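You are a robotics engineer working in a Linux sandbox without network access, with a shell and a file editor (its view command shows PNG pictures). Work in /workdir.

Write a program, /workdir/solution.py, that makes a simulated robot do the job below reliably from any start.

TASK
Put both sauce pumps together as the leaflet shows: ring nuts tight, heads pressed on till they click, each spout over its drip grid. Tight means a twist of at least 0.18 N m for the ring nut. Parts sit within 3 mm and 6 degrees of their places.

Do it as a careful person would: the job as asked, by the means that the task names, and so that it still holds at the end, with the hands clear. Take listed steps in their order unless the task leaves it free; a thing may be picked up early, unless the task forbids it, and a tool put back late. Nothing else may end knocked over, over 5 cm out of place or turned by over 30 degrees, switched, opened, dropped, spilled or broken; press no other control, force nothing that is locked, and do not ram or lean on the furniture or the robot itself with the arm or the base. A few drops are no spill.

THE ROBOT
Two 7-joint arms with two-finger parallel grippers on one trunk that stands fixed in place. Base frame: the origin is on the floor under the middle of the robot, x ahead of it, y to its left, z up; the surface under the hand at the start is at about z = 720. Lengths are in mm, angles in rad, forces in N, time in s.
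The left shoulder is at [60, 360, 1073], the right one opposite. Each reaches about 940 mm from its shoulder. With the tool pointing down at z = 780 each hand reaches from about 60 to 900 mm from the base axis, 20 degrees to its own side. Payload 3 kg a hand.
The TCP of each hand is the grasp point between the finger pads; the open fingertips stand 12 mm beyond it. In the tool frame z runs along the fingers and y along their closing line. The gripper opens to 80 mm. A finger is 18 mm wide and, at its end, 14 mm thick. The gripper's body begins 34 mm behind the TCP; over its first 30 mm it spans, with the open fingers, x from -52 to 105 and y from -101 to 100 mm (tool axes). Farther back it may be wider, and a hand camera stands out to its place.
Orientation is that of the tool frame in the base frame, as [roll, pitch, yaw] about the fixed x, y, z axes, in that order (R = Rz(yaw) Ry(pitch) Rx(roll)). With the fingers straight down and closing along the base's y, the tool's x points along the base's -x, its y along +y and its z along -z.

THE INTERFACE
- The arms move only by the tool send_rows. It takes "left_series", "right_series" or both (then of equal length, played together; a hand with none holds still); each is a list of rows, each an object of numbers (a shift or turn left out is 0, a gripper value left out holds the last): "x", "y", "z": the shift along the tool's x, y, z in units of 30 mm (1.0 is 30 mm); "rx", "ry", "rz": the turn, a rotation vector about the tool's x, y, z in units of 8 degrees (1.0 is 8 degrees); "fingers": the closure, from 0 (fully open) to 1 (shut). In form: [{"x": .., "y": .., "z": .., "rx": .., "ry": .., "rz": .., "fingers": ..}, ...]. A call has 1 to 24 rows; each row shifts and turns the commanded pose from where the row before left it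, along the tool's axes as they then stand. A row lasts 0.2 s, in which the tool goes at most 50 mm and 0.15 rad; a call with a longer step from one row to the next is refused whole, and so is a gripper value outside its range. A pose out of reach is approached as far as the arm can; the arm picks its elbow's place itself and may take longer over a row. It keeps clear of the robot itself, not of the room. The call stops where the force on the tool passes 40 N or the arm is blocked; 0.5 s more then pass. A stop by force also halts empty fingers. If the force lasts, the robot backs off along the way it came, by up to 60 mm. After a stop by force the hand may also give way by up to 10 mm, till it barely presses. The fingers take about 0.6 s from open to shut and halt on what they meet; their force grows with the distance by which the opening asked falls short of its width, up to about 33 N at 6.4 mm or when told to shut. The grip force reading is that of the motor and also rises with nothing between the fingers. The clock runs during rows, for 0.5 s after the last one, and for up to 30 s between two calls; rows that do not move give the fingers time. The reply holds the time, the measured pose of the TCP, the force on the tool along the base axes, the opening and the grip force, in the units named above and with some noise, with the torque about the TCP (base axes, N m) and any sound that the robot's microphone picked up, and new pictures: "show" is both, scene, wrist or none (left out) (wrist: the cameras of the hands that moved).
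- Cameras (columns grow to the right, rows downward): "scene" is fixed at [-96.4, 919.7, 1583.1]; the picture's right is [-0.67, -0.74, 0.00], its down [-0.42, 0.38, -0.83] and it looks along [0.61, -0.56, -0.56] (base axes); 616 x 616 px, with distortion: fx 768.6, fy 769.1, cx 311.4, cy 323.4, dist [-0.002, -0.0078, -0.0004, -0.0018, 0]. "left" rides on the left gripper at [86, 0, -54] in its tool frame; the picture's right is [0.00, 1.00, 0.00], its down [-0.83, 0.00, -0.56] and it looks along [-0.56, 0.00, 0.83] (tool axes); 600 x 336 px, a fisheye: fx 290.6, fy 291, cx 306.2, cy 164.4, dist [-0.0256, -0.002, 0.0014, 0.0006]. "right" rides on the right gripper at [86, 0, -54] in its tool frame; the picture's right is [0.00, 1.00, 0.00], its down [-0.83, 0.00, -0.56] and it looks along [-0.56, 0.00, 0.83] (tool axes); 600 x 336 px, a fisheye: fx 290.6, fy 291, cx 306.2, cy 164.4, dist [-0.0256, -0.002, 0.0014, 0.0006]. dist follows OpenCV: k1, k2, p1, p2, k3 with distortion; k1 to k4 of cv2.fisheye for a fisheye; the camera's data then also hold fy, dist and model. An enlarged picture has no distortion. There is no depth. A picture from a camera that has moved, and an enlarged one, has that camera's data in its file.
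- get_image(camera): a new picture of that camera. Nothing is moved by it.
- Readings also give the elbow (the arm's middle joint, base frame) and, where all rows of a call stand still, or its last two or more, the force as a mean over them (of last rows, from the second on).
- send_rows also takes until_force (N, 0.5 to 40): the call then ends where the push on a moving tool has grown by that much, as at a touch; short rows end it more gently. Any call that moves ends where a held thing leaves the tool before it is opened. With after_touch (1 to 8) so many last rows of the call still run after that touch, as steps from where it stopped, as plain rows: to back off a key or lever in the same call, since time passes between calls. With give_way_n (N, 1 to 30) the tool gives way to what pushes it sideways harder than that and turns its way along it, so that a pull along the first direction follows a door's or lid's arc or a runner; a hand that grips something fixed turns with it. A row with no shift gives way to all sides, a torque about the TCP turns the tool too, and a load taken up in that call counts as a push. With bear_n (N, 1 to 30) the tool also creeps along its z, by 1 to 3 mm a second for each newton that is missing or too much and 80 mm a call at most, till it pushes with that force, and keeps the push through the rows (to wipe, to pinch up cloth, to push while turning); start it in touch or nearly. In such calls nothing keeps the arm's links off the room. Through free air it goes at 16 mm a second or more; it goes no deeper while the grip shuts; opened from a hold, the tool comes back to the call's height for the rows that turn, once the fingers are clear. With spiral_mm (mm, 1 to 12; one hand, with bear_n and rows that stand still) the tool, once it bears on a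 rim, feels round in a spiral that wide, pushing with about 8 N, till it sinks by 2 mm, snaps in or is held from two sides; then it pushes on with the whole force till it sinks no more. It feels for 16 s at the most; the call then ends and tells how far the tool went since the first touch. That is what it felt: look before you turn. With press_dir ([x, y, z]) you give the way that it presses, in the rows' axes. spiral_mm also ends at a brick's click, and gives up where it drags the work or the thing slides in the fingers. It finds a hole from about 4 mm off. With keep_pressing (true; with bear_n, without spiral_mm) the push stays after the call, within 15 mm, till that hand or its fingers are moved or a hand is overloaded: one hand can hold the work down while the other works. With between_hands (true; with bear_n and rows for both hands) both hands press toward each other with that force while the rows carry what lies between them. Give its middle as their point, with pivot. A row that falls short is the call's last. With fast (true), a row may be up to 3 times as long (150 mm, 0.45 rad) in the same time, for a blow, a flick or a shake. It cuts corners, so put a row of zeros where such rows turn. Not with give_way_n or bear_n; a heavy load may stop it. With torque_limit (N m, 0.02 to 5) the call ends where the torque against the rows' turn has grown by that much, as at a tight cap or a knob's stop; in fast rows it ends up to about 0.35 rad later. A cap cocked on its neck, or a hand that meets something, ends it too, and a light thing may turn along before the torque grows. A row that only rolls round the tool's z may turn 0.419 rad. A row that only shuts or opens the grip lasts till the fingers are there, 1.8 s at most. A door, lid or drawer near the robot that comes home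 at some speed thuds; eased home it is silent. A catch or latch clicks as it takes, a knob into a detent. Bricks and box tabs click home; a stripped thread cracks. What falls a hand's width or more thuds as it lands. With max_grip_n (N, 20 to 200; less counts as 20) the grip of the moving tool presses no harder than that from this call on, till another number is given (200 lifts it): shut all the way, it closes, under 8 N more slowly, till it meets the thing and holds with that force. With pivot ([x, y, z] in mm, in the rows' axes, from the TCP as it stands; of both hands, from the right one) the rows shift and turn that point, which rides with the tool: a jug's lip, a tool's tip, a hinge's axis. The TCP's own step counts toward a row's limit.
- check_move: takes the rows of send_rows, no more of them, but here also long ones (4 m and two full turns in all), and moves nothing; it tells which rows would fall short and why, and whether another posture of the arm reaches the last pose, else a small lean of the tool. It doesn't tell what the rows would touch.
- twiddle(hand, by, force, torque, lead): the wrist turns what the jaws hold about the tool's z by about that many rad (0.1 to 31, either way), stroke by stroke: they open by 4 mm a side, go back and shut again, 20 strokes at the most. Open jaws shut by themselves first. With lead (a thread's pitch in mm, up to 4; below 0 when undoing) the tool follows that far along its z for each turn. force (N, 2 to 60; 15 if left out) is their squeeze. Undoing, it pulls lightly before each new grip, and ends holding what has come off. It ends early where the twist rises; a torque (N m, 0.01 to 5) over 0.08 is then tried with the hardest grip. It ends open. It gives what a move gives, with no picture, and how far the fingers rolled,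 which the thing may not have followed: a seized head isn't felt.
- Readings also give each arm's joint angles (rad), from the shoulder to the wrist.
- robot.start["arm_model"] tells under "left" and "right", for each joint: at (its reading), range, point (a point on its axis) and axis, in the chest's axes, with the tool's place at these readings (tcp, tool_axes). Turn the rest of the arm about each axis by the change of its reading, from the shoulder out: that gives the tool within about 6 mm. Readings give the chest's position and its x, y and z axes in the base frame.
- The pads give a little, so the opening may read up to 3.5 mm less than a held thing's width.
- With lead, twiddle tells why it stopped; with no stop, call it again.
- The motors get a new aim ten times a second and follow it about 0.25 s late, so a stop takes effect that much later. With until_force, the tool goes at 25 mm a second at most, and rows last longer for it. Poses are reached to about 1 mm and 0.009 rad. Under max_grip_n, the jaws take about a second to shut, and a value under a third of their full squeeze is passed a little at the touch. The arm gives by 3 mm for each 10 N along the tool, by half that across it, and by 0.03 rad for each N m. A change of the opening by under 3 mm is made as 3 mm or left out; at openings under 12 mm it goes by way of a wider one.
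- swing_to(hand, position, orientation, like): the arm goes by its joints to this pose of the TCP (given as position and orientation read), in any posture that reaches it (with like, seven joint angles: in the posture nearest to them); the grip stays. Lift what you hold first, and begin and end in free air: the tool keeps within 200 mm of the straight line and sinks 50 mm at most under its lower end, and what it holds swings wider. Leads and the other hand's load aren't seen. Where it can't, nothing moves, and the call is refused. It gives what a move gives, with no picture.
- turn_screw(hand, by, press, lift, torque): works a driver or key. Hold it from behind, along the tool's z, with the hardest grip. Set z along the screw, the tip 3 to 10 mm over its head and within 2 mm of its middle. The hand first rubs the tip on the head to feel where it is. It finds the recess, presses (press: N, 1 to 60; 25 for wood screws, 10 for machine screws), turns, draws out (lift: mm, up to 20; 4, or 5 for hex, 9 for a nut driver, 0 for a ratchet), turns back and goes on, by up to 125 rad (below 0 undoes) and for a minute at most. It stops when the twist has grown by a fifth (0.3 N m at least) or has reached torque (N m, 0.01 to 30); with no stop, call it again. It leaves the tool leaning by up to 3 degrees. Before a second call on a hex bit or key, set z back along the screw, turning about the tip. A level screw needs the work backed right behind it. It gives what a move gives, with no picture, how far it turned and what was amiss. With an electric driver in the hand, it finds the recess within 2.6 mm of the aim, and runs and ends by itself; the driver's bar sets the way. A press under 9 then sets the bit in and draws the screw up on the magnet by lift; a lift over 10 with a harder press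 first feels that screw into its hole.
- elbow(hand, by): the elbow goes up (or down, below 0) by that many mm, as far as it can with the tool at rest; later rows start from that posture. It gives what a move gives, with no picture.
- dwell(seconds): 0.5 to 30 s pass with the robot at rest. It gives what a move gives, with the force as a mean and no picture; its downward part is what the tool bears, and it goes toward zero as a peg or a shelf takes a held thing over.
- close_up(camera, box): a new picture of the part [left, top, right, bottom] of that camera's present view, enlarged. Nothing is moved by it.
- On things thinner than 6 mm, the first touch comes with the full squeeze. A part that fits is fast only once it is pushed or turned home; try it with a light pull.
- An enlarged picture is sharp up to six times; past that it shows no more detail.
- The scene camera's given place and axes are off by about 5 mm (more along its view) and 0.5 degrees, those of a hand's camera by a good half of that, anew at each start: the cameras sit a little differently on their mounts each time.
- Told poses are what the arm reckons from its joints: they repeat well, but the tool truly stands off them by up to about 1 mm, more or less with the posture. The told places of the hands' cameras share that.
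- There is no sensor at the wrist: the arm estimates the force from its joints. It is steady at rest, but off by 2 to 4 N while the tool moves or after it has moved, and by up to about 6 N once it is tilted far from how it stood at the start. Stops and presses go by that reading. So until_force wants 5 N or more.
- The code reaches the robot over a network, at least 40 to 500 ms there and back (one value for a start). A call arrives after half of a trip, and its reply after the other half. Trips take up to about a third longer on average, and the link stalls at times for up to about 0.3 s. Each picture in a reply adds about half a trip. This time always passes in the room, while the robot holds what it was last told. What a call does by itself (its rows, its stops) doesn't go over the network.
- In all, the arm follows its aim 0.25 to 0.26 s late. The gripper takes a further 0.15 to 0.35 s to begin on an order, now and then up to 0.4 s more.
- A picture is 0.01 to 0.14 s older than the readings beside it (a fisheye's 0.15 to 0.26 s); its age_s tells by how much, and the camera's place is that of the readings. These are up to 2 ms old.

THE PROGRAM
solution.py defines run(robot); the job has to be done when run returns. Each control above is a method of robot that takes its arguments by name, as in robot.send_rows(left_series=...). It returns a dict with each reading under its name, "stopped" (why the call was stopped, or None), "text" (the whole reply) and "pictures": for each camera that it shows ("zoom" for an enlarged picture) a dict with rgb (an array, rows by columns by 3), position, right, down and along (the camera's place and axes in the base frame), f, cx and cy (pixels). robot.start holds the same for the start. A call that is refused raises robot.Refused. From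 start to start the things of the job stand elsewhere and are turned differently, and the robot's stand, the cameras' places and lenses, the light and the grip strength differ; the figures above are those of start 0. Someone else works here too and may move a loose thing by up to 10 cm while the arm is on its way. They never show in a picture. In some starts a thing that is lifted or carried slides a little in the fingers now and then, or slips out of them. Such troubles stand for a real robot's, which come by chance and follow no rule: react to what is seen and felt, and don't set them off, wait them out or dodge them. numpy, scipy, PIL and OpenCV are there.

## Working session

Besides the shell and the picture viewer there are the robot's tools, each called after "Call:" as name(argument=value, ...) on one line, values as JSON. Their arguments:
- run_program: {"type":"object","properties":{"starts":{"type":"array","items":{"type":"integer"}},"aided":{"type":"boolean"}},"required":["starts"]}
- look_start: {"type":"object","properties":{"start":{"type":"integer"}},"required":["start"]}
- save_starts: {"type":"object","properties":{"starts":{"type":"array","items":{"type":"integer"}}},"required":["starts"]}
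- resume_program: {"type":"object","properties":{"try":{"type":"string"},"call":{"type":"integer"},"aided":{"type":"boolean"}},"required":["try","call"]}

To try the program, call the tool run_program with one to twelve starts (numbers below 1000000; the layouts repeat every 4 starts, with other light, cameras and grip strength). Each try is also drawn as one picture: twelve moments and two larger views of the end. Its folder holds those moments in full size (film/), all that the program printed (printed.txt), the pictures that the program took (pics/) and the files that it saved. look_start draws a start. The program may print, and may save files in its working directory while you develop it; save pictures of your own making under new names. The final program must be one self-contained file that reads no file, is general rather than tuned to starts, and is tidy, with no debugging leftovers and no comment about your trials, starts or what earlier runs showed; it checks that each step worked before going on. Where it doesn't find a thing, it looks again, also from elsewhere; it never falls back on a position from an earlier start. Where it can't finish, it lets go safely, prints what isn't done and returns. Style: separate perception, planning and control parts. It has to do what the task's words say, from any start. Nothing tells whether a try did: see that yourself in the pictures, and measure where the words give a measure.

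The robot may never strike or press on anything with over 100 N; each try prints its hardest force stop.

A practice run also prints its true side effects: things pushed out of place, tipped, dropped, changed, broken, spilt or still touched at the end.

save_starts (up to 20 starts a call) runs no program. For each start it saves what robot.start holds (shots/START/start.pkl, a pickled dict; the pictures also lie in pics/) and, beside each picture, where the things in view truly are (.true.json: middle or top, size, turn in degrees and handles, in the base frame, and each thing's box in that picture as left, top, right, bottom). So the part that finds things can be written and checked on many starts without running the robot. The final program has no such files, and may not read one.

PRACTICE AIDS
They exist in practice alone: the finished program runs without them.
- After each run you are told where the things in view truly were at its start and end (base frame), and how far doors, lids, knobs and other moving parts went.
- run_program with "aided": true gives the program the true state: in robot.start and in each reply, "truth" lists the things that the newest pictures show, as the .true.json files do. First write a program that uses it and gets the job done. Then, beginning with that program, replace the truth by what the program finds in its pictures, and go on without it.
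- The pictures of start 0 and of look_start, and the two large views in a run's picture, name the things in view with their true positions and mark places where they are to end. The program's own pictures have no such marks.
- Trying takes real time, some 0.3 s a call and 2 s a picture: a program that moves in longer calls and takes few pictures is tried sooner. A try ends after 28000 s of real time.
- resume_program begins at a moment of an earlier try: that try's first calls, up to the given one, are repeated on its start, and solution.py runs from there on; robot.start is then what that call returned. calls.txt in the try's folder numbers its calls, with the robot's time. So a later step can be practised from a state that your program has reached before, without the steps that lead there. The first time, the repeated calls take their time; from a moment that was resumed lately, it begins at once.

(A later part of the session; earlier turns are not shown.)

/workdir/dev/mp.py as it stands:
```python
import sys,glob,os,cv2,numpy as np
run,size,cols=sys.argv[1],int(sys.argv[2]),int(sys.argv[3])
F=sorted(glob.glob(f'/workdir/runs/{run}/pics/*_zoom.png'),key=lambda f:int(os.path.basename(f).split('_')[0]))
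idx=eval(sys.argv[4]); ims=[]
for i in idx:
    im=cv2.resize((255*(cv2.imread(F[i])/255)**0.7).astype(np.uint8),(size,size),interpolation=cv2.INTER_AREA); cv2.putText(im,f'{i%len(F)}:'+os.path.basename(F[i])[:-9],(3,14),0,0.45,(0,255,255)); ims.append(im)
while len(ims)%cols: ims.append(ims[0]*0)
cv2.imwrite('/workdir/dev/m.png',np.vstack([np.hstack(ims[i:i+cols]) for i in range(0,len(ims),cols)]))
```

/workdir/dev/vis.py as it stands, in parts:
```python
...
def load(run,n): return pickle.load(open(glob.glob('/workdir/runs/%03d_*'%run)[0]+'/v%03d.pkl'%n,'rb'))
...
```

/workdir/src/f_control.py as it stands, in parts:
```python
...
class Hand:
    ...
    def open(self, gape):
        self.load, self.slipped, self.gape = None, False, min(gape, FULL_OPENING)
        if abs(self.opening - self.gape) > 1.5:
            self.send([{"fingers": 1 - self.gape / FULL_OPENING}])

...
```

View /workdir/dev/m.png

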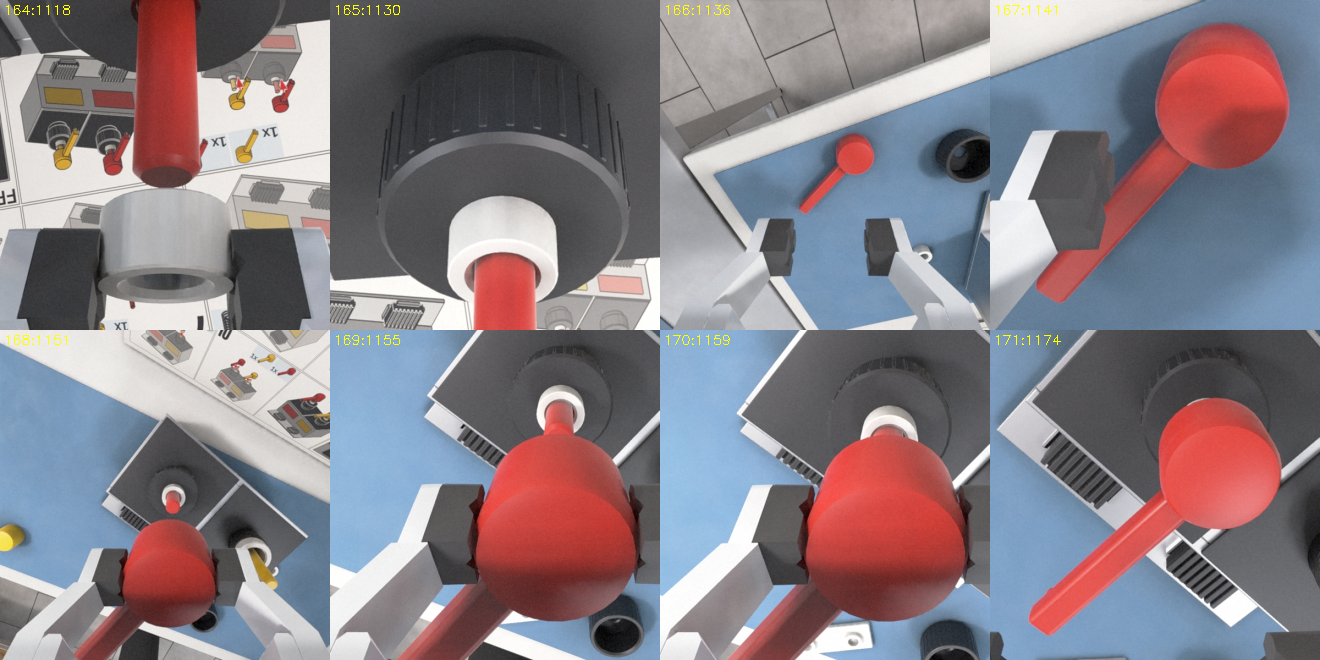

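```bash
cd /workdir; python3 - <<'EOF'
import glob,os,json,numpy as np
F=sorted(glob.glob('/workdir/runs/031_start61/pics/*_zoom.json'),key=lambda f:int(os.path.basename(f).split('_')[0]))
out=[]
for i,f in enumerate(F):
    d=json.load(open(f)); v=np.array([929,480,740])-d['position']; u=d['cx']+d['f']*(v@d['right'])/(v@d['along']); w=d['cy']+d['f']*(v@d['down'])/(v@d['along'])
    if 60<u<540 and 60<w<540 and v@d['along']>0: out.append(i)
print(out)
EOF
python3 dev/mp.py 031_start61 330 4 "range(46,54)"
```

```text
[1, 4, 7, 8, 14, 21, 23, 24, 25, 27, 28, 29, 30, 36, 37, 38, 55, 57, 58, 59, 60, 61, 62, 63, 64, 65, 66, 67, 68, 70, 73, 76, 77, 79, 82, 85, 86, 88, 91, 92, 94, 95, 114, 116, 117, 119]
```

View /workdir/dev/m.png

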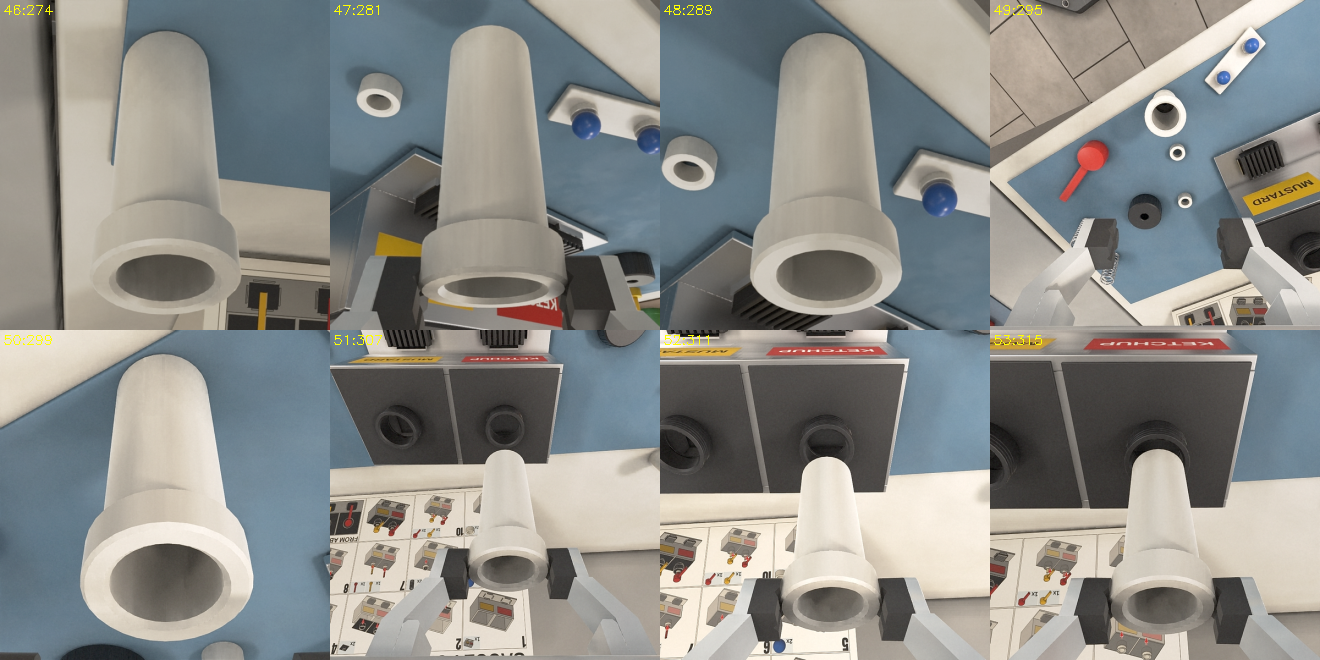

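```bash
cd /workdir; python3 dev/mp.py 031_start61 400 4 "[55,57,58,59]"
```

```text
(no output)
```

View /workdir/dev/m.png

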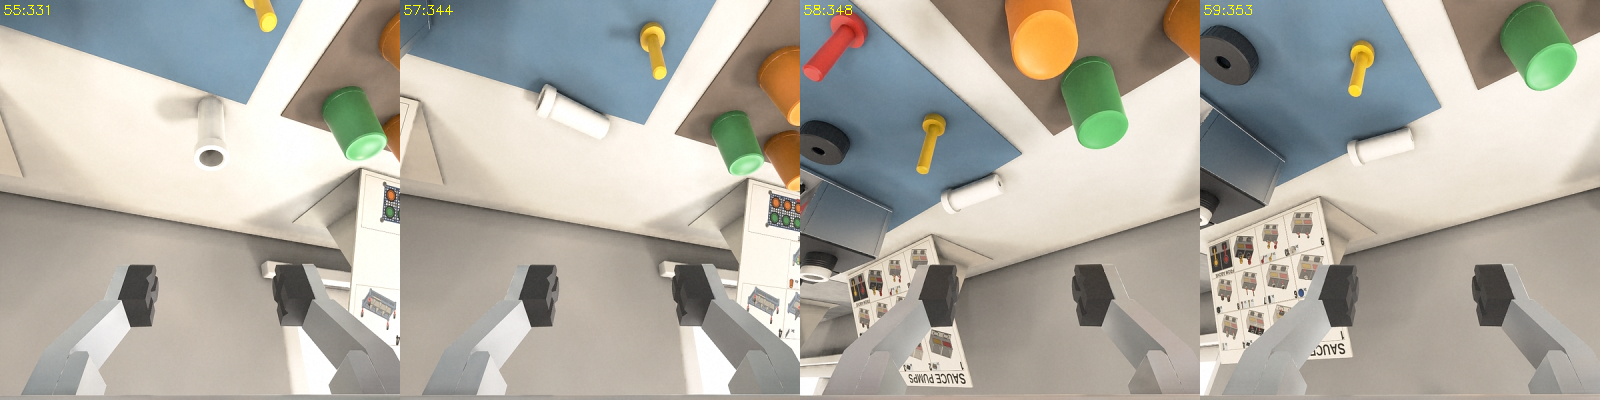

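```bash
cd /workdir; ls; wc -l src/*; ls runs | tail -30
```

```text
dev
final_v1.py
pics
runs
shots
solution.py
src
src_v1
src_v2
src_v3
src_v4
src_v5
src_v6
start0
   277 src/a_geometry.py
   170 src/b_models.py
   234 src/c_vision.py
   434 src/d_scene.py
   478 src/e_planning.py
   178 src/f_control.py
   184 src/g_bench.py
   297 src/h_job.py
  2252 total
027_start41
027_start42
027_start43
027_start44
027_start46
028_start41
029_start37
030_start45
030_start47
030_start48
030_start49
030_start50
030_start51
030_start52
030_start54
031_start53
031_start55
031_start56
031_start57
031_start58
031_start59
031_start60
031_start61
031_start62
031_start63
031_start64
031_start66
032_start58
032_start59
032_start61
```

```bash
cd /workdir; cat src/a_geometry.py src/b_models.py
```

```text
"""Puts the two sauce pumps together, step by step as the leaflet shows.

Perception fits models of the station and the parts to the edges in the hand cameras' pictures.
Planning picks the arm, the grasp and the way for each part, with a new grip on the mat where one is needed.
Control fetches the part, lines it up by sight, lowers it by touch, fastens it and checks its place;
after a setback it looks for what has gone astray and takes the step up anew.

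Lengths are in millimetres, forces in newtons and torques in newton metres."""

import functools
import itertools
import math
from collections import namedtuple
from dataclasses import dataclass

import cv2
import numpy as np
from scipy import ndimage
from scipy.spatial.transform import Rotation

# ======================================================================================
# GEOMETRY
# ======================================================================================

UP = np.array([0.0, 0.0, 1.0])


def unit(vector):
    return vector / (np.sqrt(np.einsum("...i,...i", vector, vector))[..., None] + 1e-12)


def rotation(vector):
    """The matrix of a rotation vector (rad)."""
    return Rotation.from_rotvec(vector).as_matrix()


def rotation_vector(matrix):
    return Rotation.from_matrix(matrix).as_rotvec()


def about(axis, degrees):
    """The matrix of a turn about the x, y or z axis."""
    return rotation(np.eye(3)["xyz".index(axis)] * math.radians(degrees))


def wrap(degrees, period=360.0):
    return (degrees + period / 2) % period - period / 2


def swing(source, target):
    """The smallest rotation that takes one direction to another."""
    axis = np.cross(source, target)
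    return rotation(unit(axis) * math.atan2(np.linalg.norm(axis), np.dot(source, target)))


class Pose:
    """A rigid placement: position p and rotation matrix R."""

    def __init__(self, p=(0, 0, 0), R=None):
        self.p = np.array(p, float)
        self.R = np.eye(3) if R is None else np.array(R, float)

    def __matmul__(self, other):
        return Pose(self.p + self.R @ other.p, self.R @ other.R)

    def inverse(self):
        return Pose(-self.R.T @ self.p, self.R.T)

    def apply(self, points):
        return np.asarray(points, float) @ self.R.T + self.p

    def local(self, points):
        return (np.asarray(points, float) - self.p) @ self.R

    def shifted(self, shift):
        return Pose(self.p + shift, self.R)

    def raised(self, height):
        return self.shifted(UP * height)

    def at_height(self, height):
        return self.raised(height - self.p[2])

    def turned(self, matrix, pivot):
        return Pose(pivot + matrix @ (self.p - pivot), matrix @ self.R)

    def towards(self, other, share):
        turn = rotation_vector(self.R.T @ other.R)
        return Pose(self.p + share * (other.p - self.p), self.R @ rotation(share * turn))

    def distance(self, other):
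        return float(np.linalg.norm(self.p - other.p))

    def angle(self, other):
        return math.degrees(np.linalg.norm(rotation_vector(self.R.T @ other.R)))

    @property
    def axis(self):
        return self.R[:, 2]

    @property
    def yaw(self):
        return math.degrees(math.atan2(self.R[1, 0], self.R[0, 0]))

    @property
    def lean(self):
        return math.degrees(math.acos(np.clip(self.R[2, 2], -1, 1)))


class Box:
    """A solid block, given by its spans along x, y and z."""

    def __init__(self, x, y, z):
        self.low, self.high = np.sort(np.array([x, y, z], float), axis=1).T

    def distance(self, points):
        beyond = np.maximum(self.low - points, points - self.high)
        return np.linalg.norm(np.maximum(beyond, 0), axis=-1) + np.minimum(beyond.max(-1), 0)

    def blocks(self, points, rays):
        """Whether the rays from the points pass through the solid."""
        rays = np.where(np.abs(rays) < 1e-9, 1e-9, rays)
        a, b = (self.low + 0.1 - points) / rays, (self.high - 0.1 - points) / rays
        return np.maximum(a, b).min(-1) > np.maximum(np.minimum(a, b).max(-1), 0) + 0.1

    def skin(self, spacing):
        ticks = [np.linspace(a, b, int((b - a) / spacing) + 2) for a, b in zip(self.low, self.high)]
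        grid = np.stack(np.meshgrid(*ticks), -1).reshape(-1, 3)
        return grid[self.distance(grid) > -1e-6]


class Tube:
    """A solid or bored cylinder along z."""

    def __init__(self, radius, z, bore=0.0):
        self.radius, self.z, self.bore = radius, z, bore

    def distance(self, points):
        side = np.hypot(points[..., 0], points[..., 1]) - self.radius
        end = np.maximum(self.z[0] - points[..., 2], points[..., 2] - self.z[1])
        return np.hypot(np.maximum(side, 0), np.maximum(end, 0)) + np.minimum(np.maximum(side, end), 0)

    def blocks(self, points, rays):
        climb = np.where(np.abs(rays[:, 2]) < 1e-9, 1e-9, rays[:, 2])
        a, b = (self.z[0] + 0.1 - points[:, 2]) / climb, (self.z[1] - 0.1 - points[:, 2]) / climb
        first, last = np.maximum(np.minimum(a, b), 0), np.maximum(a, b)
        offset, flat = points[:, :2], rays[:, :2]
        speed = (flat ** 2).sum(1) + 1e-12
        nearest = -(offset * flat).sum(1) / speed
        miss = (offset ** 2).sum(1) - nearest ** 2 * speed

        def within(radius):
            half = np.sqrt(np.maximum(radius ** 2 - miss, 0) / speed)
            return np.maximum(np.minimum(last, nearest + half) - np.maximum(first, nearest - half), 0)

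        return within(self.radius - 0.1) - within(self.bore + 0.1 if self.bore else 0) > 0.1

    def skin(self, spacing):
        heights = np.linspace(*self.z, int((self.z[1] - self.z[0]) / spacing) + 2)
        hoops = [(self.radius, z) for z in heights]
        hoops += [(r, z) for z in self.z for r in np.arange(self.bore, self.radius - 1, spacing)]
        points = []
        for radius, z in hoops:
            count = int(2 * math.pi * radius / spacing) + (6 if radius else 1)
            angles = np.arange(count) * 2 * math.pi / count
            points.append(np.c_[radius * np.cos(angles), radius * np.sin(angles), np.full(count, z)])
        return np.vstack(points)


def along_line(start, end, spacing, weight):
    """Rows of a point, a tangent and a weight."""
    length = math.dist(start, end)
    count = max(int(length / spacing), 1)
    rows = np.empty((count, 7))
    rows[:, :3] = start + (np.arange(count)[:, None] + 0.5) / count * (end - start)
    rows[:, 3:6], rows[:, 6] = (end - start) / length, weight
    return rows


def along_ring(centre, radius, u, v, spacing, weight):
    count = max(int(2 * math.pi * radius / spacing), 12)
    angles = np.arange(count)[:, None] * 2 * math.pi / count
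    cos, sin = np.cos(angles), np.sin(angles)
    return np.hstack([centre + radius * (cos * u + sin * v), cos * v - sin * u, np.full((count, 1), weight)])


def along_helix(radius, z, turns, spacing, weight):
    length = 2 * math.pi * radius * (turns[1] - turns[0])
    count = int(length / spacing)
    angles, heights = 2 * math.pi * np.linspace(*turns, count), np.linspace(*z, count)
    cos, sin, same = np.cos(angles), np.sin(angles), np.ones(count)
    return np.c_[radius * cos, radius * sin, heights, -sin, cos, same * (z[1] - z[0]) / length, same * weight]


class Shape:
    """A rigid body: the solids that it fills and the edges that a camera sees of it."""

    def __init__(self, solids):
        self.solids = solids
        self.rings, self.walls, self.lines, self.spheres, self.wires = [], [], [], [], []
        self._skins, self._fixed_edges = {}, {}
        corners = self.skin(10.0)
        self.middle, self.height = (corners.min(0) + corners.max(0)) / 2, float(corners[:, 2].max())
        self.extent = float(np.linalg.norm(corners - self.middle, axis=1).max())

    def ring(self, radius, z, weight=1.0):
        self.rings.append((z * UP, radius, weight))
        return self

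    def wall(self, radius, z, weight=1.0):
        self.walls.append((radius, z, weight))
        return self

    def line(self, start, end, weight=1.0):
        self.lines.append((np.array(start, float), np.array(end, float), weight))
        return self

    def loop(self, corners, weight=1.0):
        for start, end in zip(corners, corners[1:] + corners[:1]):
            self.line(start, end, weight)
        return self

    def rectangle(self, x, y, z, weight=1.0):
        return self.loop([(x[0], y[0], z), (x[1], y[0], z), (x[1], y[1], z), (x[0], y[1], z)], weight)

    def sphere(self, radius, z):
        self.spheres.append((z * UP, radius))
        return self

    def wire(self, radius, z, turns, weight=1.0, thickness=1.9):
        """A wire wound about the z axis, from one height and count of turns to another."""
        self.wires.append((radius, z, turns, thickness, weight))
        return self

    def distance(self, points):
        return np.min([solid.distance(points) for solid in self.solids], axis=0)

    def blocks(self, points, eye):
        """Which of the points the body hides from the eye."""
        rays, offset = unit(eye - points), self.middle - eye
        if offset @ offset - ((rays @ offset) ** 2).max() > self.extent ** 2:
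            return np.zeros(len(points), bool)
        return np.any([solid.blocks(points, rays) for solid in self.solids], axis=0)

    def skin(self, spacing=5.0):
        """Points on the body's outer surface."""
        if spacing not in self._skins:
            points = np.vstack([solid.skin(spacing) for solid in self.solids])
            self._skins[spacing] = points[self.distance(points) > -0.3]
        return self._skins[spacing]

    def edges(self, eye, spacing):
        """Points, tangents and weights of the edges, with the outlines as they fall for this eye."""
        spacing = 1.25 ** round(math.log(spacing, 1.25))
        if spacing not in self._fixed_edges:
            pieces = [along_ring(centre, radius, *np.eye(3)[:2], spacing, weight)
                      for centre, radius, weight in self.rings]
            pieces += [along_line(start, end, spacing, weight) for start, end, weight in self.lines]
            self._fixed_edges[spacing] = [np.vstack(pieces)] if pieces else []
        pieces = list(self._fixed_edges[spacing])
        for radius, z, weight in self.walls:
            spread = math.acos(min(radius / (math.hypot(*eye[:2]) + 1e-9), 1))
            for angle in math.atan2(eye[1], eye[0]) + np.array([-spread, spread]):
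                foot = radius * np.array([math.cos(angle), math.sin(angle), 0])
                pieces.append(along_line(foot + z[0] * UP, foot + z[1] * UP, spacing, weight))
        for centre, radius in self.spheres:
            sight, share = unit(eye - centre), radius / np.linalg.norm(eye - centre)
            u = unit(np.cross(sight, [0.1, 1.0, 0.2]))
            pieces.append(along_ring(centre + sight * radius * share, radius * math.sqrt(1 - share ** 2),
                                     u, np.cross(sight, u), spacing, 1.0))
        for radius, z, turns, thickness, weight in self.wires:
            core = along_helix(radius, z, turns, spacing, weight)
            across = np.zeros_like(core)
            across[:, :3] = unit(np.cross(core[:, 3:6], eye - core[:, :3])) * thickness / 2
            pieces += [core + across, core - across]
        edges = np.vstack(pieces)
        return edges[:, :3], edges[:, 3:6], edges[:, 6]


# ======================================================================================
# MODELS: the station, the parts and the hand. Each part's frame is under its middle.
# ======================================================================================

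WELL_X, WELL_Y, STATION_TOP = 29.0, 58.0, 92.0
SEAT_X, APRON_TOP = -58.0, 8.0
LABEL_X, LABEL_Z = -29.2, 60.3


def station_shape():
    front, back, apron, half, wall = -29, 87, -87, 116, 9
    walls = [(x, (-half, half)) for x in ((front, front + wall), (back - wall, back))]
    walls += [((front, back), y) for y in ((-wall, wall), (half - wall, half), (wall - half, -half))]
    shape = Shape([Box(x, y, (0, STATION_TOP)) for x, y in walls] + [Box((apron, back), (-half, half), (0, APRON_TOP))])
    shape.rectangle((front, back), (-half, half), STATION_TOP)
    shape.line((apron, -half, APRON_TOP - 0.3), (apron, half, APRON_TOP - 0.3), 0.5)
    for side in (-1, 1):
        shape.solids.append(Box((SEAT_X - 24, SEAT_X + 24), side * WELL_Y + np.array([-29, 29]), (APRON_TOP, 14)))
        shape.rectangle((front + wall, back - wall), (side * wall, side * (half - wall)), STATION_TOP)
        shape.line((apron, side * half, APRON_TOP), (front, side * half, APRON_TOP), 0.5)
        shape.line((front, side * half, APRON_TOP), (front, side * half, STATION_TOP))
        shape.loop([(LABEL_X, side * WELL_Y + y, LABEL_Z + z) for y, z in ((-45, -20), (45, -20), (45, 20), (-45, 20))])
    return shape


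def grid_shape():
    shape = Shape([Box((-20, 20), (-25, 25), (0, 15))]).rectangle((-20, 20), (-25, 25), 1)
    for x, y in itertools.product((-20, 20), (-25, 25)):
        shape.line((0.96 * x, y, 1), (0.96 * x, y, 10), 0.5).line((0, y, 15.1), (x, y, 15.1), 1.5)
    for y, side in itertools.product(np.linspace(-23.1, 23.1, 8), (-1, 1)):
        shape.line((20 * side, y - 1.5, 15.2), (20 * side, y + 1.5, 15.2))
        shape.line((-19, y + 2 * side, 15.1), (19, y + 2 * side, 15.1), 0.3)
    return shape


def lid_shape():
    shape = Shape([Box((-55, 55), (-55, 55), (7, 10)), Box((-48, 48), (-48, 48), (0, 7)),
                   Tube(20.6, (10, 29.5), 16.5), Tube(20.6, (29.5, 31), 18)])
    shape.rectangle((-55, 55), (-55, 55), 10).rectangle((-55, 55), (-55, 55), 7, 0.5)
    return shape.ring(20.6, 31, 0.5).ring(18, 31, 0.5).ring(16.5, 29.5).ring(20.6, 10, 0.5).wall(20.6, (10, 19), 0.5)


def barrel_shape():
    shape = Shape([Tube(14.7, (0, 1.3)), Tube(16, (1.3, 80), 12.85), Tube(19.5, (80, 90.5), 12.85),
                   Tube(18.5, (90.5, 92), 14.35)])
    shape.ring(16, 1.3).wall(16, (1.3, 80)).ring(19.5, 80).wall(19.5, (80, 91))
    return shape.ring(19.5, 91).ring(18.5, 92, 0.5).ring(14.35, 92, 0.5).ring(12.85, 90.5)


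def ball_shape():
    return Shape([Tube(5.6, (2.4, 13.6))]).sphere(7.9, 8)


def spring_shape():
    shape = Shape([Tube(11.7, (0, 47), 10.2), Tube(10.1, (47, 50), 10)]).wall(11.75, (3, 46))
    for z in range(8, 44, 5):
        shape.ring(11.75, z, 0.15)
    return shape.wire(11, (48.7, 48.7), (0, 1)).ring(11.8, 0.7)


def coil_shape(phase):
    """The spring's wire, for one of the ways in which the spring may be turned."""
    shape = Shape([Tube(9, (0, 46))]).wire(11, (1, 1), (0, 1), 3).wire(11, (49, 49), (0, 1), 3)
    return shape.wire(11, (1, 49), (phase, phase + 9))


def plunger_shape():
    shape = Shape([Tube(12.5, (0, 11.5)), Tube(6, (11.5, 76.5)), Tube(4.5, (76.5, 78))])
    shape.ring(12.5, 0.4).ring(12.5, 11.5).wall(12.5, (0.4, 11.5)).ring(6, 11.5, 0.5).wall(6, (11.5, 76.5))
    return shape.ring(6, 76.5).ring(4.5, 78, 0.5)


def nut_shape():
    shape = Shape([Tube(26, (0, 24.5), 6.45), Tube(24.5, (24.5, 26), 7.55)]).ring(26, 0).wall(26, (0, 24.5))
    return shape.ring(26, 24.5).ring(24.5, 26, 0.5).ring(7.55, 26).ring(6.45, 24.9)


def collar_shape():
    shape = Shape([Tube(11, (0, 10.8), 6.35), Tube(10.8, (10.8, 12), 7.55)]).ring(11, 0.3).wall(11, (0.3, 11.7))
    return shape.ring(11, 11.8).ring(7.55, 12, 0.5).ring(6.35, 10.8)


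def head_shape():
    shape = Shape([Tube(19, (1.2, 24.8)), Tube(17.6, (0, 26)), Box((0, 93.6), (-5.6, 5.6), (10.6, 19.3)),
                   Box((84, 92), (-4, 4), (0, 10.6))])
    shape.ring(19, 1.2).wall(19, (1.2, 24.8)).ring(19, 24.8, 0.5).ring(17.6, 26, 0.5)
    return shape.rectangle((0, 93.6), (-5.6, 5.6), 19.3).rectangle((0, 93.6), (-5.6, 5.6), 10.6)


def cross_of(x, y, z):
    return (x, 0, z), (-x, 0, z), (0, y, z), (0, -y, z)


@dataclass(eq=False)
class Kind:
    name: str
    shape: Shape
    tint: str           # its colour
    core: tuple         # points of it that show that colour from all sides
    period: int = 0     # the turn (degrees) after which it looks the same; 0 if it is round
    stand: float = 0    # how high above the mat it waits
    lying: float = 0    # its lean (degrees) when it has toppled, if it can; at a right angle, either end may be its top
    sure: float = 0.48  # the match of its edges above which it counts as seen
    floor: float = 0    # how far down on it the fingertips reach
    ledge: float = 9    # how far from a fingertip's middle that depth is measured
    widths: tuple = ()  # what the fingers span along its y and, if it has flat sides, along its x
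    waist: float = 0    # what they span halfway up, if that is less
    stroke: int = 0     # the turn (degrees) by which a hand screws it down at a time
    looks: tuple = ()   # finer shapes, of which one shows it as it is seen from close by

    def stances(self):
        """Its poses over a point of the ground: as it waits, and as it may end up after a fall."""
        turn = about("y", self.lying)
        fallen = Pose([-(turn @ self.shape.middle)[0], 0, -(self.shape.skin() @ turn[2]).min()], turn)
        return [Pose(self.stand * UP)] + [Pose()] * bool(self.stand) + [fallen] * bool(self.lying)


SAUCE_TINTS = ("red", "yellow")
STATION = Kind("station", station_shape(), "sauce", period=360,
               core=tuple((LABEL_X, y, LABEL_Z + z) for y in (-92, 92, -24, 24) for z in (13, -13)))
GRID = Kind("drip grid", grid_shape(), "dark", cross_of(13, 17, 8), period=180, floor=4.5, widths=(50, 40))
LID = Kind("lid", lid_shape(), "dark", tuple(itertools.product((-44, 44, 0), (-44, 44), [9])), period=90,
           floor=12, widths=(41.2,))
BARREL = Kind("barrel", barrel_shape(), "not mat", (*cross_of(14, 14, 84), *cross_of(11, 11, 12)), lying=87.5,
              floor=81.5, widths=(39,), waist=32)
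BALL = Kind("ball", ball_shape(), "blue", ((0, 0, 8),), stand=7, floor=4.5, ledge=2, widths=(16,))
SPRING = Kind("spring", spring_shape(), "busy", ((0, 0, 25), (0, 0, 10), (0, 0, 40)), lying=90, sure=0.35,
              floor=32, widths=(24,), looks=tuple(coil_shape(phase / 8) for phase in range(8)))
NUT = Kind("ring nut", nut_shape(), "dark", cross_of(18, 18, 13), sure=0.55, floor=15, ledge=0, widths=(52,), stroke=80)
COLLAR = Kind("portion collar", collar_shape(), "light", cross_of(9, 9, 11), lying=90, sure=0.55,
              floor=2.5, widths=(22,))
PLUNGERS = {tint: Kind(tint + " plunger", plunger_shape(), tint, ((0, 0, 6), (0, 0, 40), (0, 0, 70)), lying=95.7,
                       floor=54, widths=(12,)) for tint in SAUCE_TINTS}
HEADS = {tint: Kind(tint + " head", head_shape(), tint, ((80, 0, 15), (45, 0, 15), *cross_of(13, 13, 13)), period=360,
                    floor=5, widths=(38,)) for tint in SAUCE_TINTS}
INVENTORY = [(LID, 2), (BARREL, 2), (NUT, 2), (GRID, 2)] + [(kind, 1) for kind in (*HEADS.values(), *PLUNGERS.values())]
INVENTORY += [(BALL, 2), (COLLAR, 2), (SPRING, 2)]
TALLEST_PART = 92.0
BALL_CUP = Shape([Tube(15, (-7, -4)), Tube(8.5, (-4, 1.5))])

FINGERTIP, FINGER_HALF_WIDTH, FULL_OPENING = 12.0, 9.0, 80.0
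LENS = np.array([86.0, 0.0, -54.0])


@functools.lru_cache(maxsize=None)
def finger_shape(opening):
    """Both fingers in the tool's frame."""
    inner, across = opening / 2, (-FINGER_HALF_WIDTH, FINGER_HALF_WIDTH)
    return Shape([box for side in (-1, 1) for box in (
        Box(across, (side * inner, side * (inner + 15)), (-9, FINGERTIP)),
        Box((-10.5, 10.5), (side * (inner + 3), side * (inner + 27)), (-34, -9)))])


def pad_shape(opening):
    """The edges of the finger pads that their own camera sees best."""
    shape = Shape([Box((-1, 1), (-1, 1), (20, 22))])
    for side in (-1, 1):
        inner, outer, back, rim = side * (opening / 2 + np.array([2.5, 7.0, 5.9, 9.2]))
        shape.line((9, rim, -6), (9, rim, 6)).line((8, back, -9), (-6, back, -9))
        shape.line((9, inner, 8), (9, outer, 8)).line((-9, inner, -6.6), (-9, outer, -6.6))
    return shape


PALM = Shape([Box((-18, 18), (-102, 102), (-50, -34)), Box((-25, 25), (-102, 102), (-75, -50)),
              Box((-32, 32), (-102, 102), (-105, -75)),
              Box((-52, -30), (-16, 16), (-85, -45)), Box((28, 80), (-12, 12), (-100, -70)),
              Box((74, 112), (-14, 14), (-84, -58)), Box((82, 101), (-14, 14), (-58, -47)), Tube(48, (-200, -105))])
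```

```bash
cd /workdir; cat src/c_vision.py
```

```text
# ======================================================================================
# PERCEPTION 1: pictures, and fitting shapes to their edges
# ======================================================================================


class Body:
    """Something with a shape and a pose."""

    def __init__(self, shape, pose):
        self.shape, self.pose = shape, pose

    @property
    def middle(self):
        return self.pose.apply(self.shape.middle)


def sample(image, pixels):
    """The image's values at an array of (column, row) places, interpolated."""
    flat = pixels.reshape(-1, 2).astype(np.float32)
    padded = np.zeros((-(-max(len(flat), 1) // 1024) * 1024, 2), np.float32)
    padded[:len(flat)] = flat
    values = cv2.remap(image, padded.reshape(-1, 1024, 2), None, cv2.INTER_LINEAR, borderMode=cv2.BORDER_REPLICATE)
    return values.reshape(len(padded), -1)[:len(flat)].reshape(pixels.shape[:-1] + image.shape[2:])


def camera_pose(picture):
    axes = np.array([picture["right"], picture["down"], picture["along"]], float).T
    return Pose(picture["position"], Rotation.from_matrix(axes).as_matrix())


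class View:
    """A hand camera's enlarged picture and how points of the room fall in it.

    tool and opening are the hand's at that time; mount is the camera's offset from its usual place,
    in the tool's frame, shared by all views of that camera; screens are what the hand had before the camera."""

    def __init__(self, picture, tool, opening, mount):
        self.rgb = np.asarray(picture["rgb"])
        self.lens = Pose(LENS, tool.R.T @ camera_pose(picture).R)
        self.tool, self.mount, self.screens = tool, mount, [Body(finger_shape(round(opening)), tool)]
        self.focal, self.centre = picture["f"], np.array([picture["cx"], picture["cy"]], float)
        self.size = np.array(self.rgb.shape[1::-1])
        self.tone = cv2.GaussianBlur(np.sqrt(self.rgb.astype(np.float32) / 255 + 0.01), (0, 0), 0.9)
        dx, dy = (cv2.Sobel(self.tone, cv2.CV_32F, *order, scale=0.125) for order in ((1, 0), (0, 1)))
        self.slant = cv2.GaussianBlur(np.dstack([(dx * dx - dy * dy).mean(2), 2 * (dx * dy).mean(2)]), (0, 0), 0.8)
        self.faint = max(3 * math.sqrt(np.percentile(np.linalg.norm(self.slant, axis=2), 35)), 0.003)
        self._fields, self._tints = {}, None

    @property
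    def camera(self):
        return self.tool @ self.mount @ self.lens

    def project(self, points):
        local = self.camera.local(points)
        return self.centre + self.focal * local[..., :2] / np.maximum(local[..., 2:], 1.0)

    def inside(self, pixels, margin=3):
        columns, rows, (right, bottom) = pixels[..., 0], pixels[..., 1], self.size - margin
        return (columns >= margin) & (rows >= margin) & (columns < right) & (rows < bottom)

    def scale(self, point):
        """Pixels to the millimetre at a point."""
        return self.focal / np.linalg.norm(point - self.camera.p)

    def sees(self, points, bodies):
        """Which of the points lie in the picture and behind none of the bodies."""
        eye = self.camera.p
        seen = self.inside(self.project(points))
        for body in list(bodies) + self.screens:
            if seen.any():
                seen[seen] = ~body.shape.blocks(body.pose.local(points[seen]), body.pose.local(eye))
        return seen

    def edges(self, body, others, spacing):
        """The body's visible edge points, with their tangents and weights."""
        points, tangents, weights = body.shape.edges(body.pose.local(self.camera.p), spacing)
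        points, tangents = body.pose.apply(points), tangents @ body.pose.R.T
        seen = self.sees(points, [body] + [other for other in others if other is not body])
        return points[seen], tangents[seen], weights[seen]

    def exposure(self, body, others):
        """The share of the body's edges on the camera's side that show in the picture."""
        eye = body.pose.local(self.camera.p)
        points = body.shape.edges(eye, 3.0)[0]
        facing = body.pose.apply(points[~body.shape.blocks(points, eye)])
        return self.sees(facing, [other for other in others if other is not body]).mean()

    def normals(self, points, tangents):
        along = unit(self.project(points + 0.1 * tangents) - self.project(points))
        return np.stack([-along[..., 1], along[..., 0]], -1)

    def tint(self, name):
        """A map of the pixels that show the named colour."""
        if self._tints is None:
            red, green, blue = cv2.GaussianBlur(self.rgb, (0, 0), 1.0).astype(np.float32).transpose(2, 0, 1) + 8
            light = (red + green + blue) / 3
            mat = (blue > 1.25 * red) & (green > 1.12 * red) & (blue < 1.45 * green) & (light > 45)
            level = np.median(light[mat]) if mat.mean() > 0.03 else 0.6 * np.percentile(light, 90)
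            grey = (blue < 1.25 * red) & (red < 1.35 * blue)
            sharp = (np.linalg.norm(self.slant, axis=2) > 0.012 ** 2).astype(np.float32)
            tints = {"mat": mat, "dark": (grey | (light < 40)) & (light < level), "not mat": ~mat,
                     "light": light > 1.25 * level, "blue": (blue > 1.45 * green) & (blue > 1.6 * red),
                     "red": (red > 1.7 * green) & (red > 1.6 * blue) & (green < 1.35 * blue),
                     "yellow": (green > 1.5 * blue) & (green > 0.6 * red) & (red > green),
                     "busy": cv2.GaussianBlur(sharp, (0, 0), 3) > 0.45}
            tints["sauce"] = tints["red"] | tints["yellow"]
            tints["gaudy"] = (green > 1.25 * np.maximum(red, blue)) | (red > 2.2 * blue)
            self._tints = {key: mask.astype(np.uint8) for key, mask in tints.items()}
        return self._tints[name]

    def field(self, blur):
        """The direction of the edges at each pixel, as a doubled angle; faint edges give short vectors."""
        blur = max(round(blur * 2) / 2, 0.5)
        if blur not in self._fields:
            field = self.slant / (np.linalg.norm(self.slant, axis=2, keepdims=True) + self.faint ** 2)
            self._fields[blur] = cv2.GaussianBlur(field, (0, 0), blur) * math.sqrt(1 + (blur / 2.5) ** 2)
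        return self._fields[blur]

    def agreement(self, points, tangents, shifts, blur):
        """For each shift of the edge points, how well each lies on an edge of its own direction."""
        normals = self.normals(points, tangents)
        doubled = np.c_[normals[:, 0] ** 2 - normals[:, 1] ** 2, 2 * normals[:, 0] * normals[:, 1]]
        pixels = self.project(points + shifts[:, None])
        return np.einsum("sij,ij->si", sample(self.field(blur), pixels), doubled) * self.inside(pixels)

    def nearest_edges(self, pixels, normals, reach):
        """Along each normal, the offset of the likeliest edge within reach, and its strength (0 to 1)."""
        steps = np.arange(-math.ceil(reach) - 2, math.ceil(reach) + 2.1, 0.5)
        line = pixels[:, None] + steps[:, None] * normals[:, None]
        sideways = (normals[:, ::-1] * [1.5, -1.5])[:, None]
        tones = sum(sample(self.tone, line + k * sideways) for k in (-1, 0, 1)) / 3
        slope = np.sqrt(((tones[:, 2:] - tones[:, :-2]) ** 2).mean(-1))
        before, here, after, steps = slope[:, :-2], slope[:, 1:-1], slope[:, 2:], steps[2:-2]
        strength = here ** 2 / (here ** 2 + self.faint ** 2) * ((here >= before) & (here > after))
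        best = np.argmax(strength * here ** 0.25 * np.exp(-(steps / reach) ** 2), axis=1)
        pick = np.arange(len(pixels)), best
        curve = np.minimum(before[pick] - 2 * here[pick] + after[pick], -1e-9)
        return steps[best] + 0.25 * np.clip((before[pick] - after[pick]) / curve, -2, 2), strength[pick]

    def misfit(self, body, others, reach):
        """The body's edge points, how far (mm) and which way each lies from the picture's edge, and how surely."""
        points, tangents, weights = self.edges(body, others, max(4 / self.scale(body.middle), 0.6))
        if len(points) < 8:
            return np.zeros((0, 3)), np.zeros(0), np.zeros((0, 3)), np.zeros(0)
        pixels, normals = self.project(points), self.normals(points, tangents)
        slopes = np.stack([((self.project(points + 0.1 * e) - pixels) * normals).sum(1) for e in np.eye(3)], 1) / 0.1
        scale = np.linalg.norm(slopes, axis=1)
        reach_px = max(reach * np.median(scale), 1.5)
        offsets, strength = self.nearest_edges(pixels, normals, reach_px)
        trust = strength / (1 + (offsets / (0.4 * reach_px)) ** 2)
        return points, offsets / scale, slopes / scale[:, None], 0.2 * weights * trust / (0.1 ** 2 + (0.5 / scale) ** 2)


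def tint_share(views, name, points, bodies=None):
    """For each point, the share of the views of it that show the named colour there (-1 if there is none)."""
    votes, count = np.zeros(len(points)), np.zeros(len(points))
    for view in views:
        pixels = view.project(points)
        seen = view.inside(pixels) if bodies is None else view.sees(points, bodies)
        votes += sample(view.tint(name), pixels) * seen
        count += seen
    return np.where(count > 0, votes / np.maximum(count, 1), -1)


def leverage(points, directions, origin):
    """How a small shift and turn about origin move the points along the directions."""
    return np.c_[directions, np.cross(points - origin, directions)]


def nudged(pose, step, origin=None):
    return pose.turned(rotation(step[3:]), pose.p if origin is None else origin).shifted(step[:3])


def offset_from(anchor, pose):
    return np.r_[pose.p - anchor.p, rotation_vector(pose.R @ anchor.R.T)]


def stiffness(shifts, turns, axes=np.eye(3)):
    """The prior of a pose that may be off by these shifts (mm) and turns (degrees) in the given axes."""
    frame = np.kron(np.eye(2), axes)
    return frame @ np.diag(1 / np.r_[shifts, np.radians(turns)] ** 2) @ frame.T


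def refine(body, views, others, prior, anchor=None, pivot=None, reaches=(1.2, 0.8, 0.5, 0.35, 0.3)):
    """Moves the body onto the edges in the views; the prior holds its point at pivot near the anchor."""
    anchor = anchor or body.pose
    handle = Pose(np.zeros(3) if pivot is None else anchor.local(pivot))
    for reach in reaches:
        origin = (body.pose @ handle).p
        matrix, pull = prior.copy(), -prior @ offset_from(anchor @ handle, body.pose @ handle)
        for view in views:
            points, gaps, directions, precision = view.misfit(body, others, reach)
            rows = leverage(points, directions, origin)
            matrix += rows.T @ (rows * precision[:, None])
            pull += rows.T @ (gaps * precision)
        body.pose = nudged(body.pose, np.linalg.solve(matrix, pull), origin)


def lattice(*spans, step):
    """All shifts within the half spans along x, y and z."""
    ticks = [np.arange(-int(span / step), int(span / step) + 1) * step for span in spans]
    return np.stack(np.meshgrid(*ticks), -1).reshape(-1, 3)


def edge_scores(body, views, others, shifts, tolerance):
    """For each shift of the body, the mean agreement (up to 1) of its edges with the views."""
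    total, weight = np.zeros(len(shifts)), 10.0
    for view in views:
        scale = view.scale(body.middle)
        points, tangents, weights = view.edges(body, others, max(5 / scale, 1.5))
        if len(points) >= 8:
            keep = slice(None, None, len(points) // (160 if len(shifts) > 1 else 1000) + 1)
            total += view.agreement(points[keep], tangents[keep], shifts, 0.5 * tolerance * scale) @ weights[keep]
            weight += weights[keep].sum()
    return total / weight


def match(body, views, others):
    """How well the views bear out the body's pose."""
    return float(edge_scores(body, views, others, np.zeros((1, 3)), 0.3)[0])


def search(body, views, others, shifts, tolerance, turns=(np.eye(3),), pivot=None):
    """Puts the body at the best of the given shifts and turns, and returns its score."""
    pivot = body.pose.p if pivot is None else pivot
    trials = []
    for turn in turns:
        trial = Body(body.shape, body.pose.turned(turn, pivot))
        scores = edge_scores(trial, views, [other for other in others if other is not body], shifts, tolerance)
        trials.append((scores.max(), trial.pose.shifted(shifts[scores.argmax()])))
    score, body.pose = max(trials, key=lambda trial: trial[0])
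    return float(score)
```

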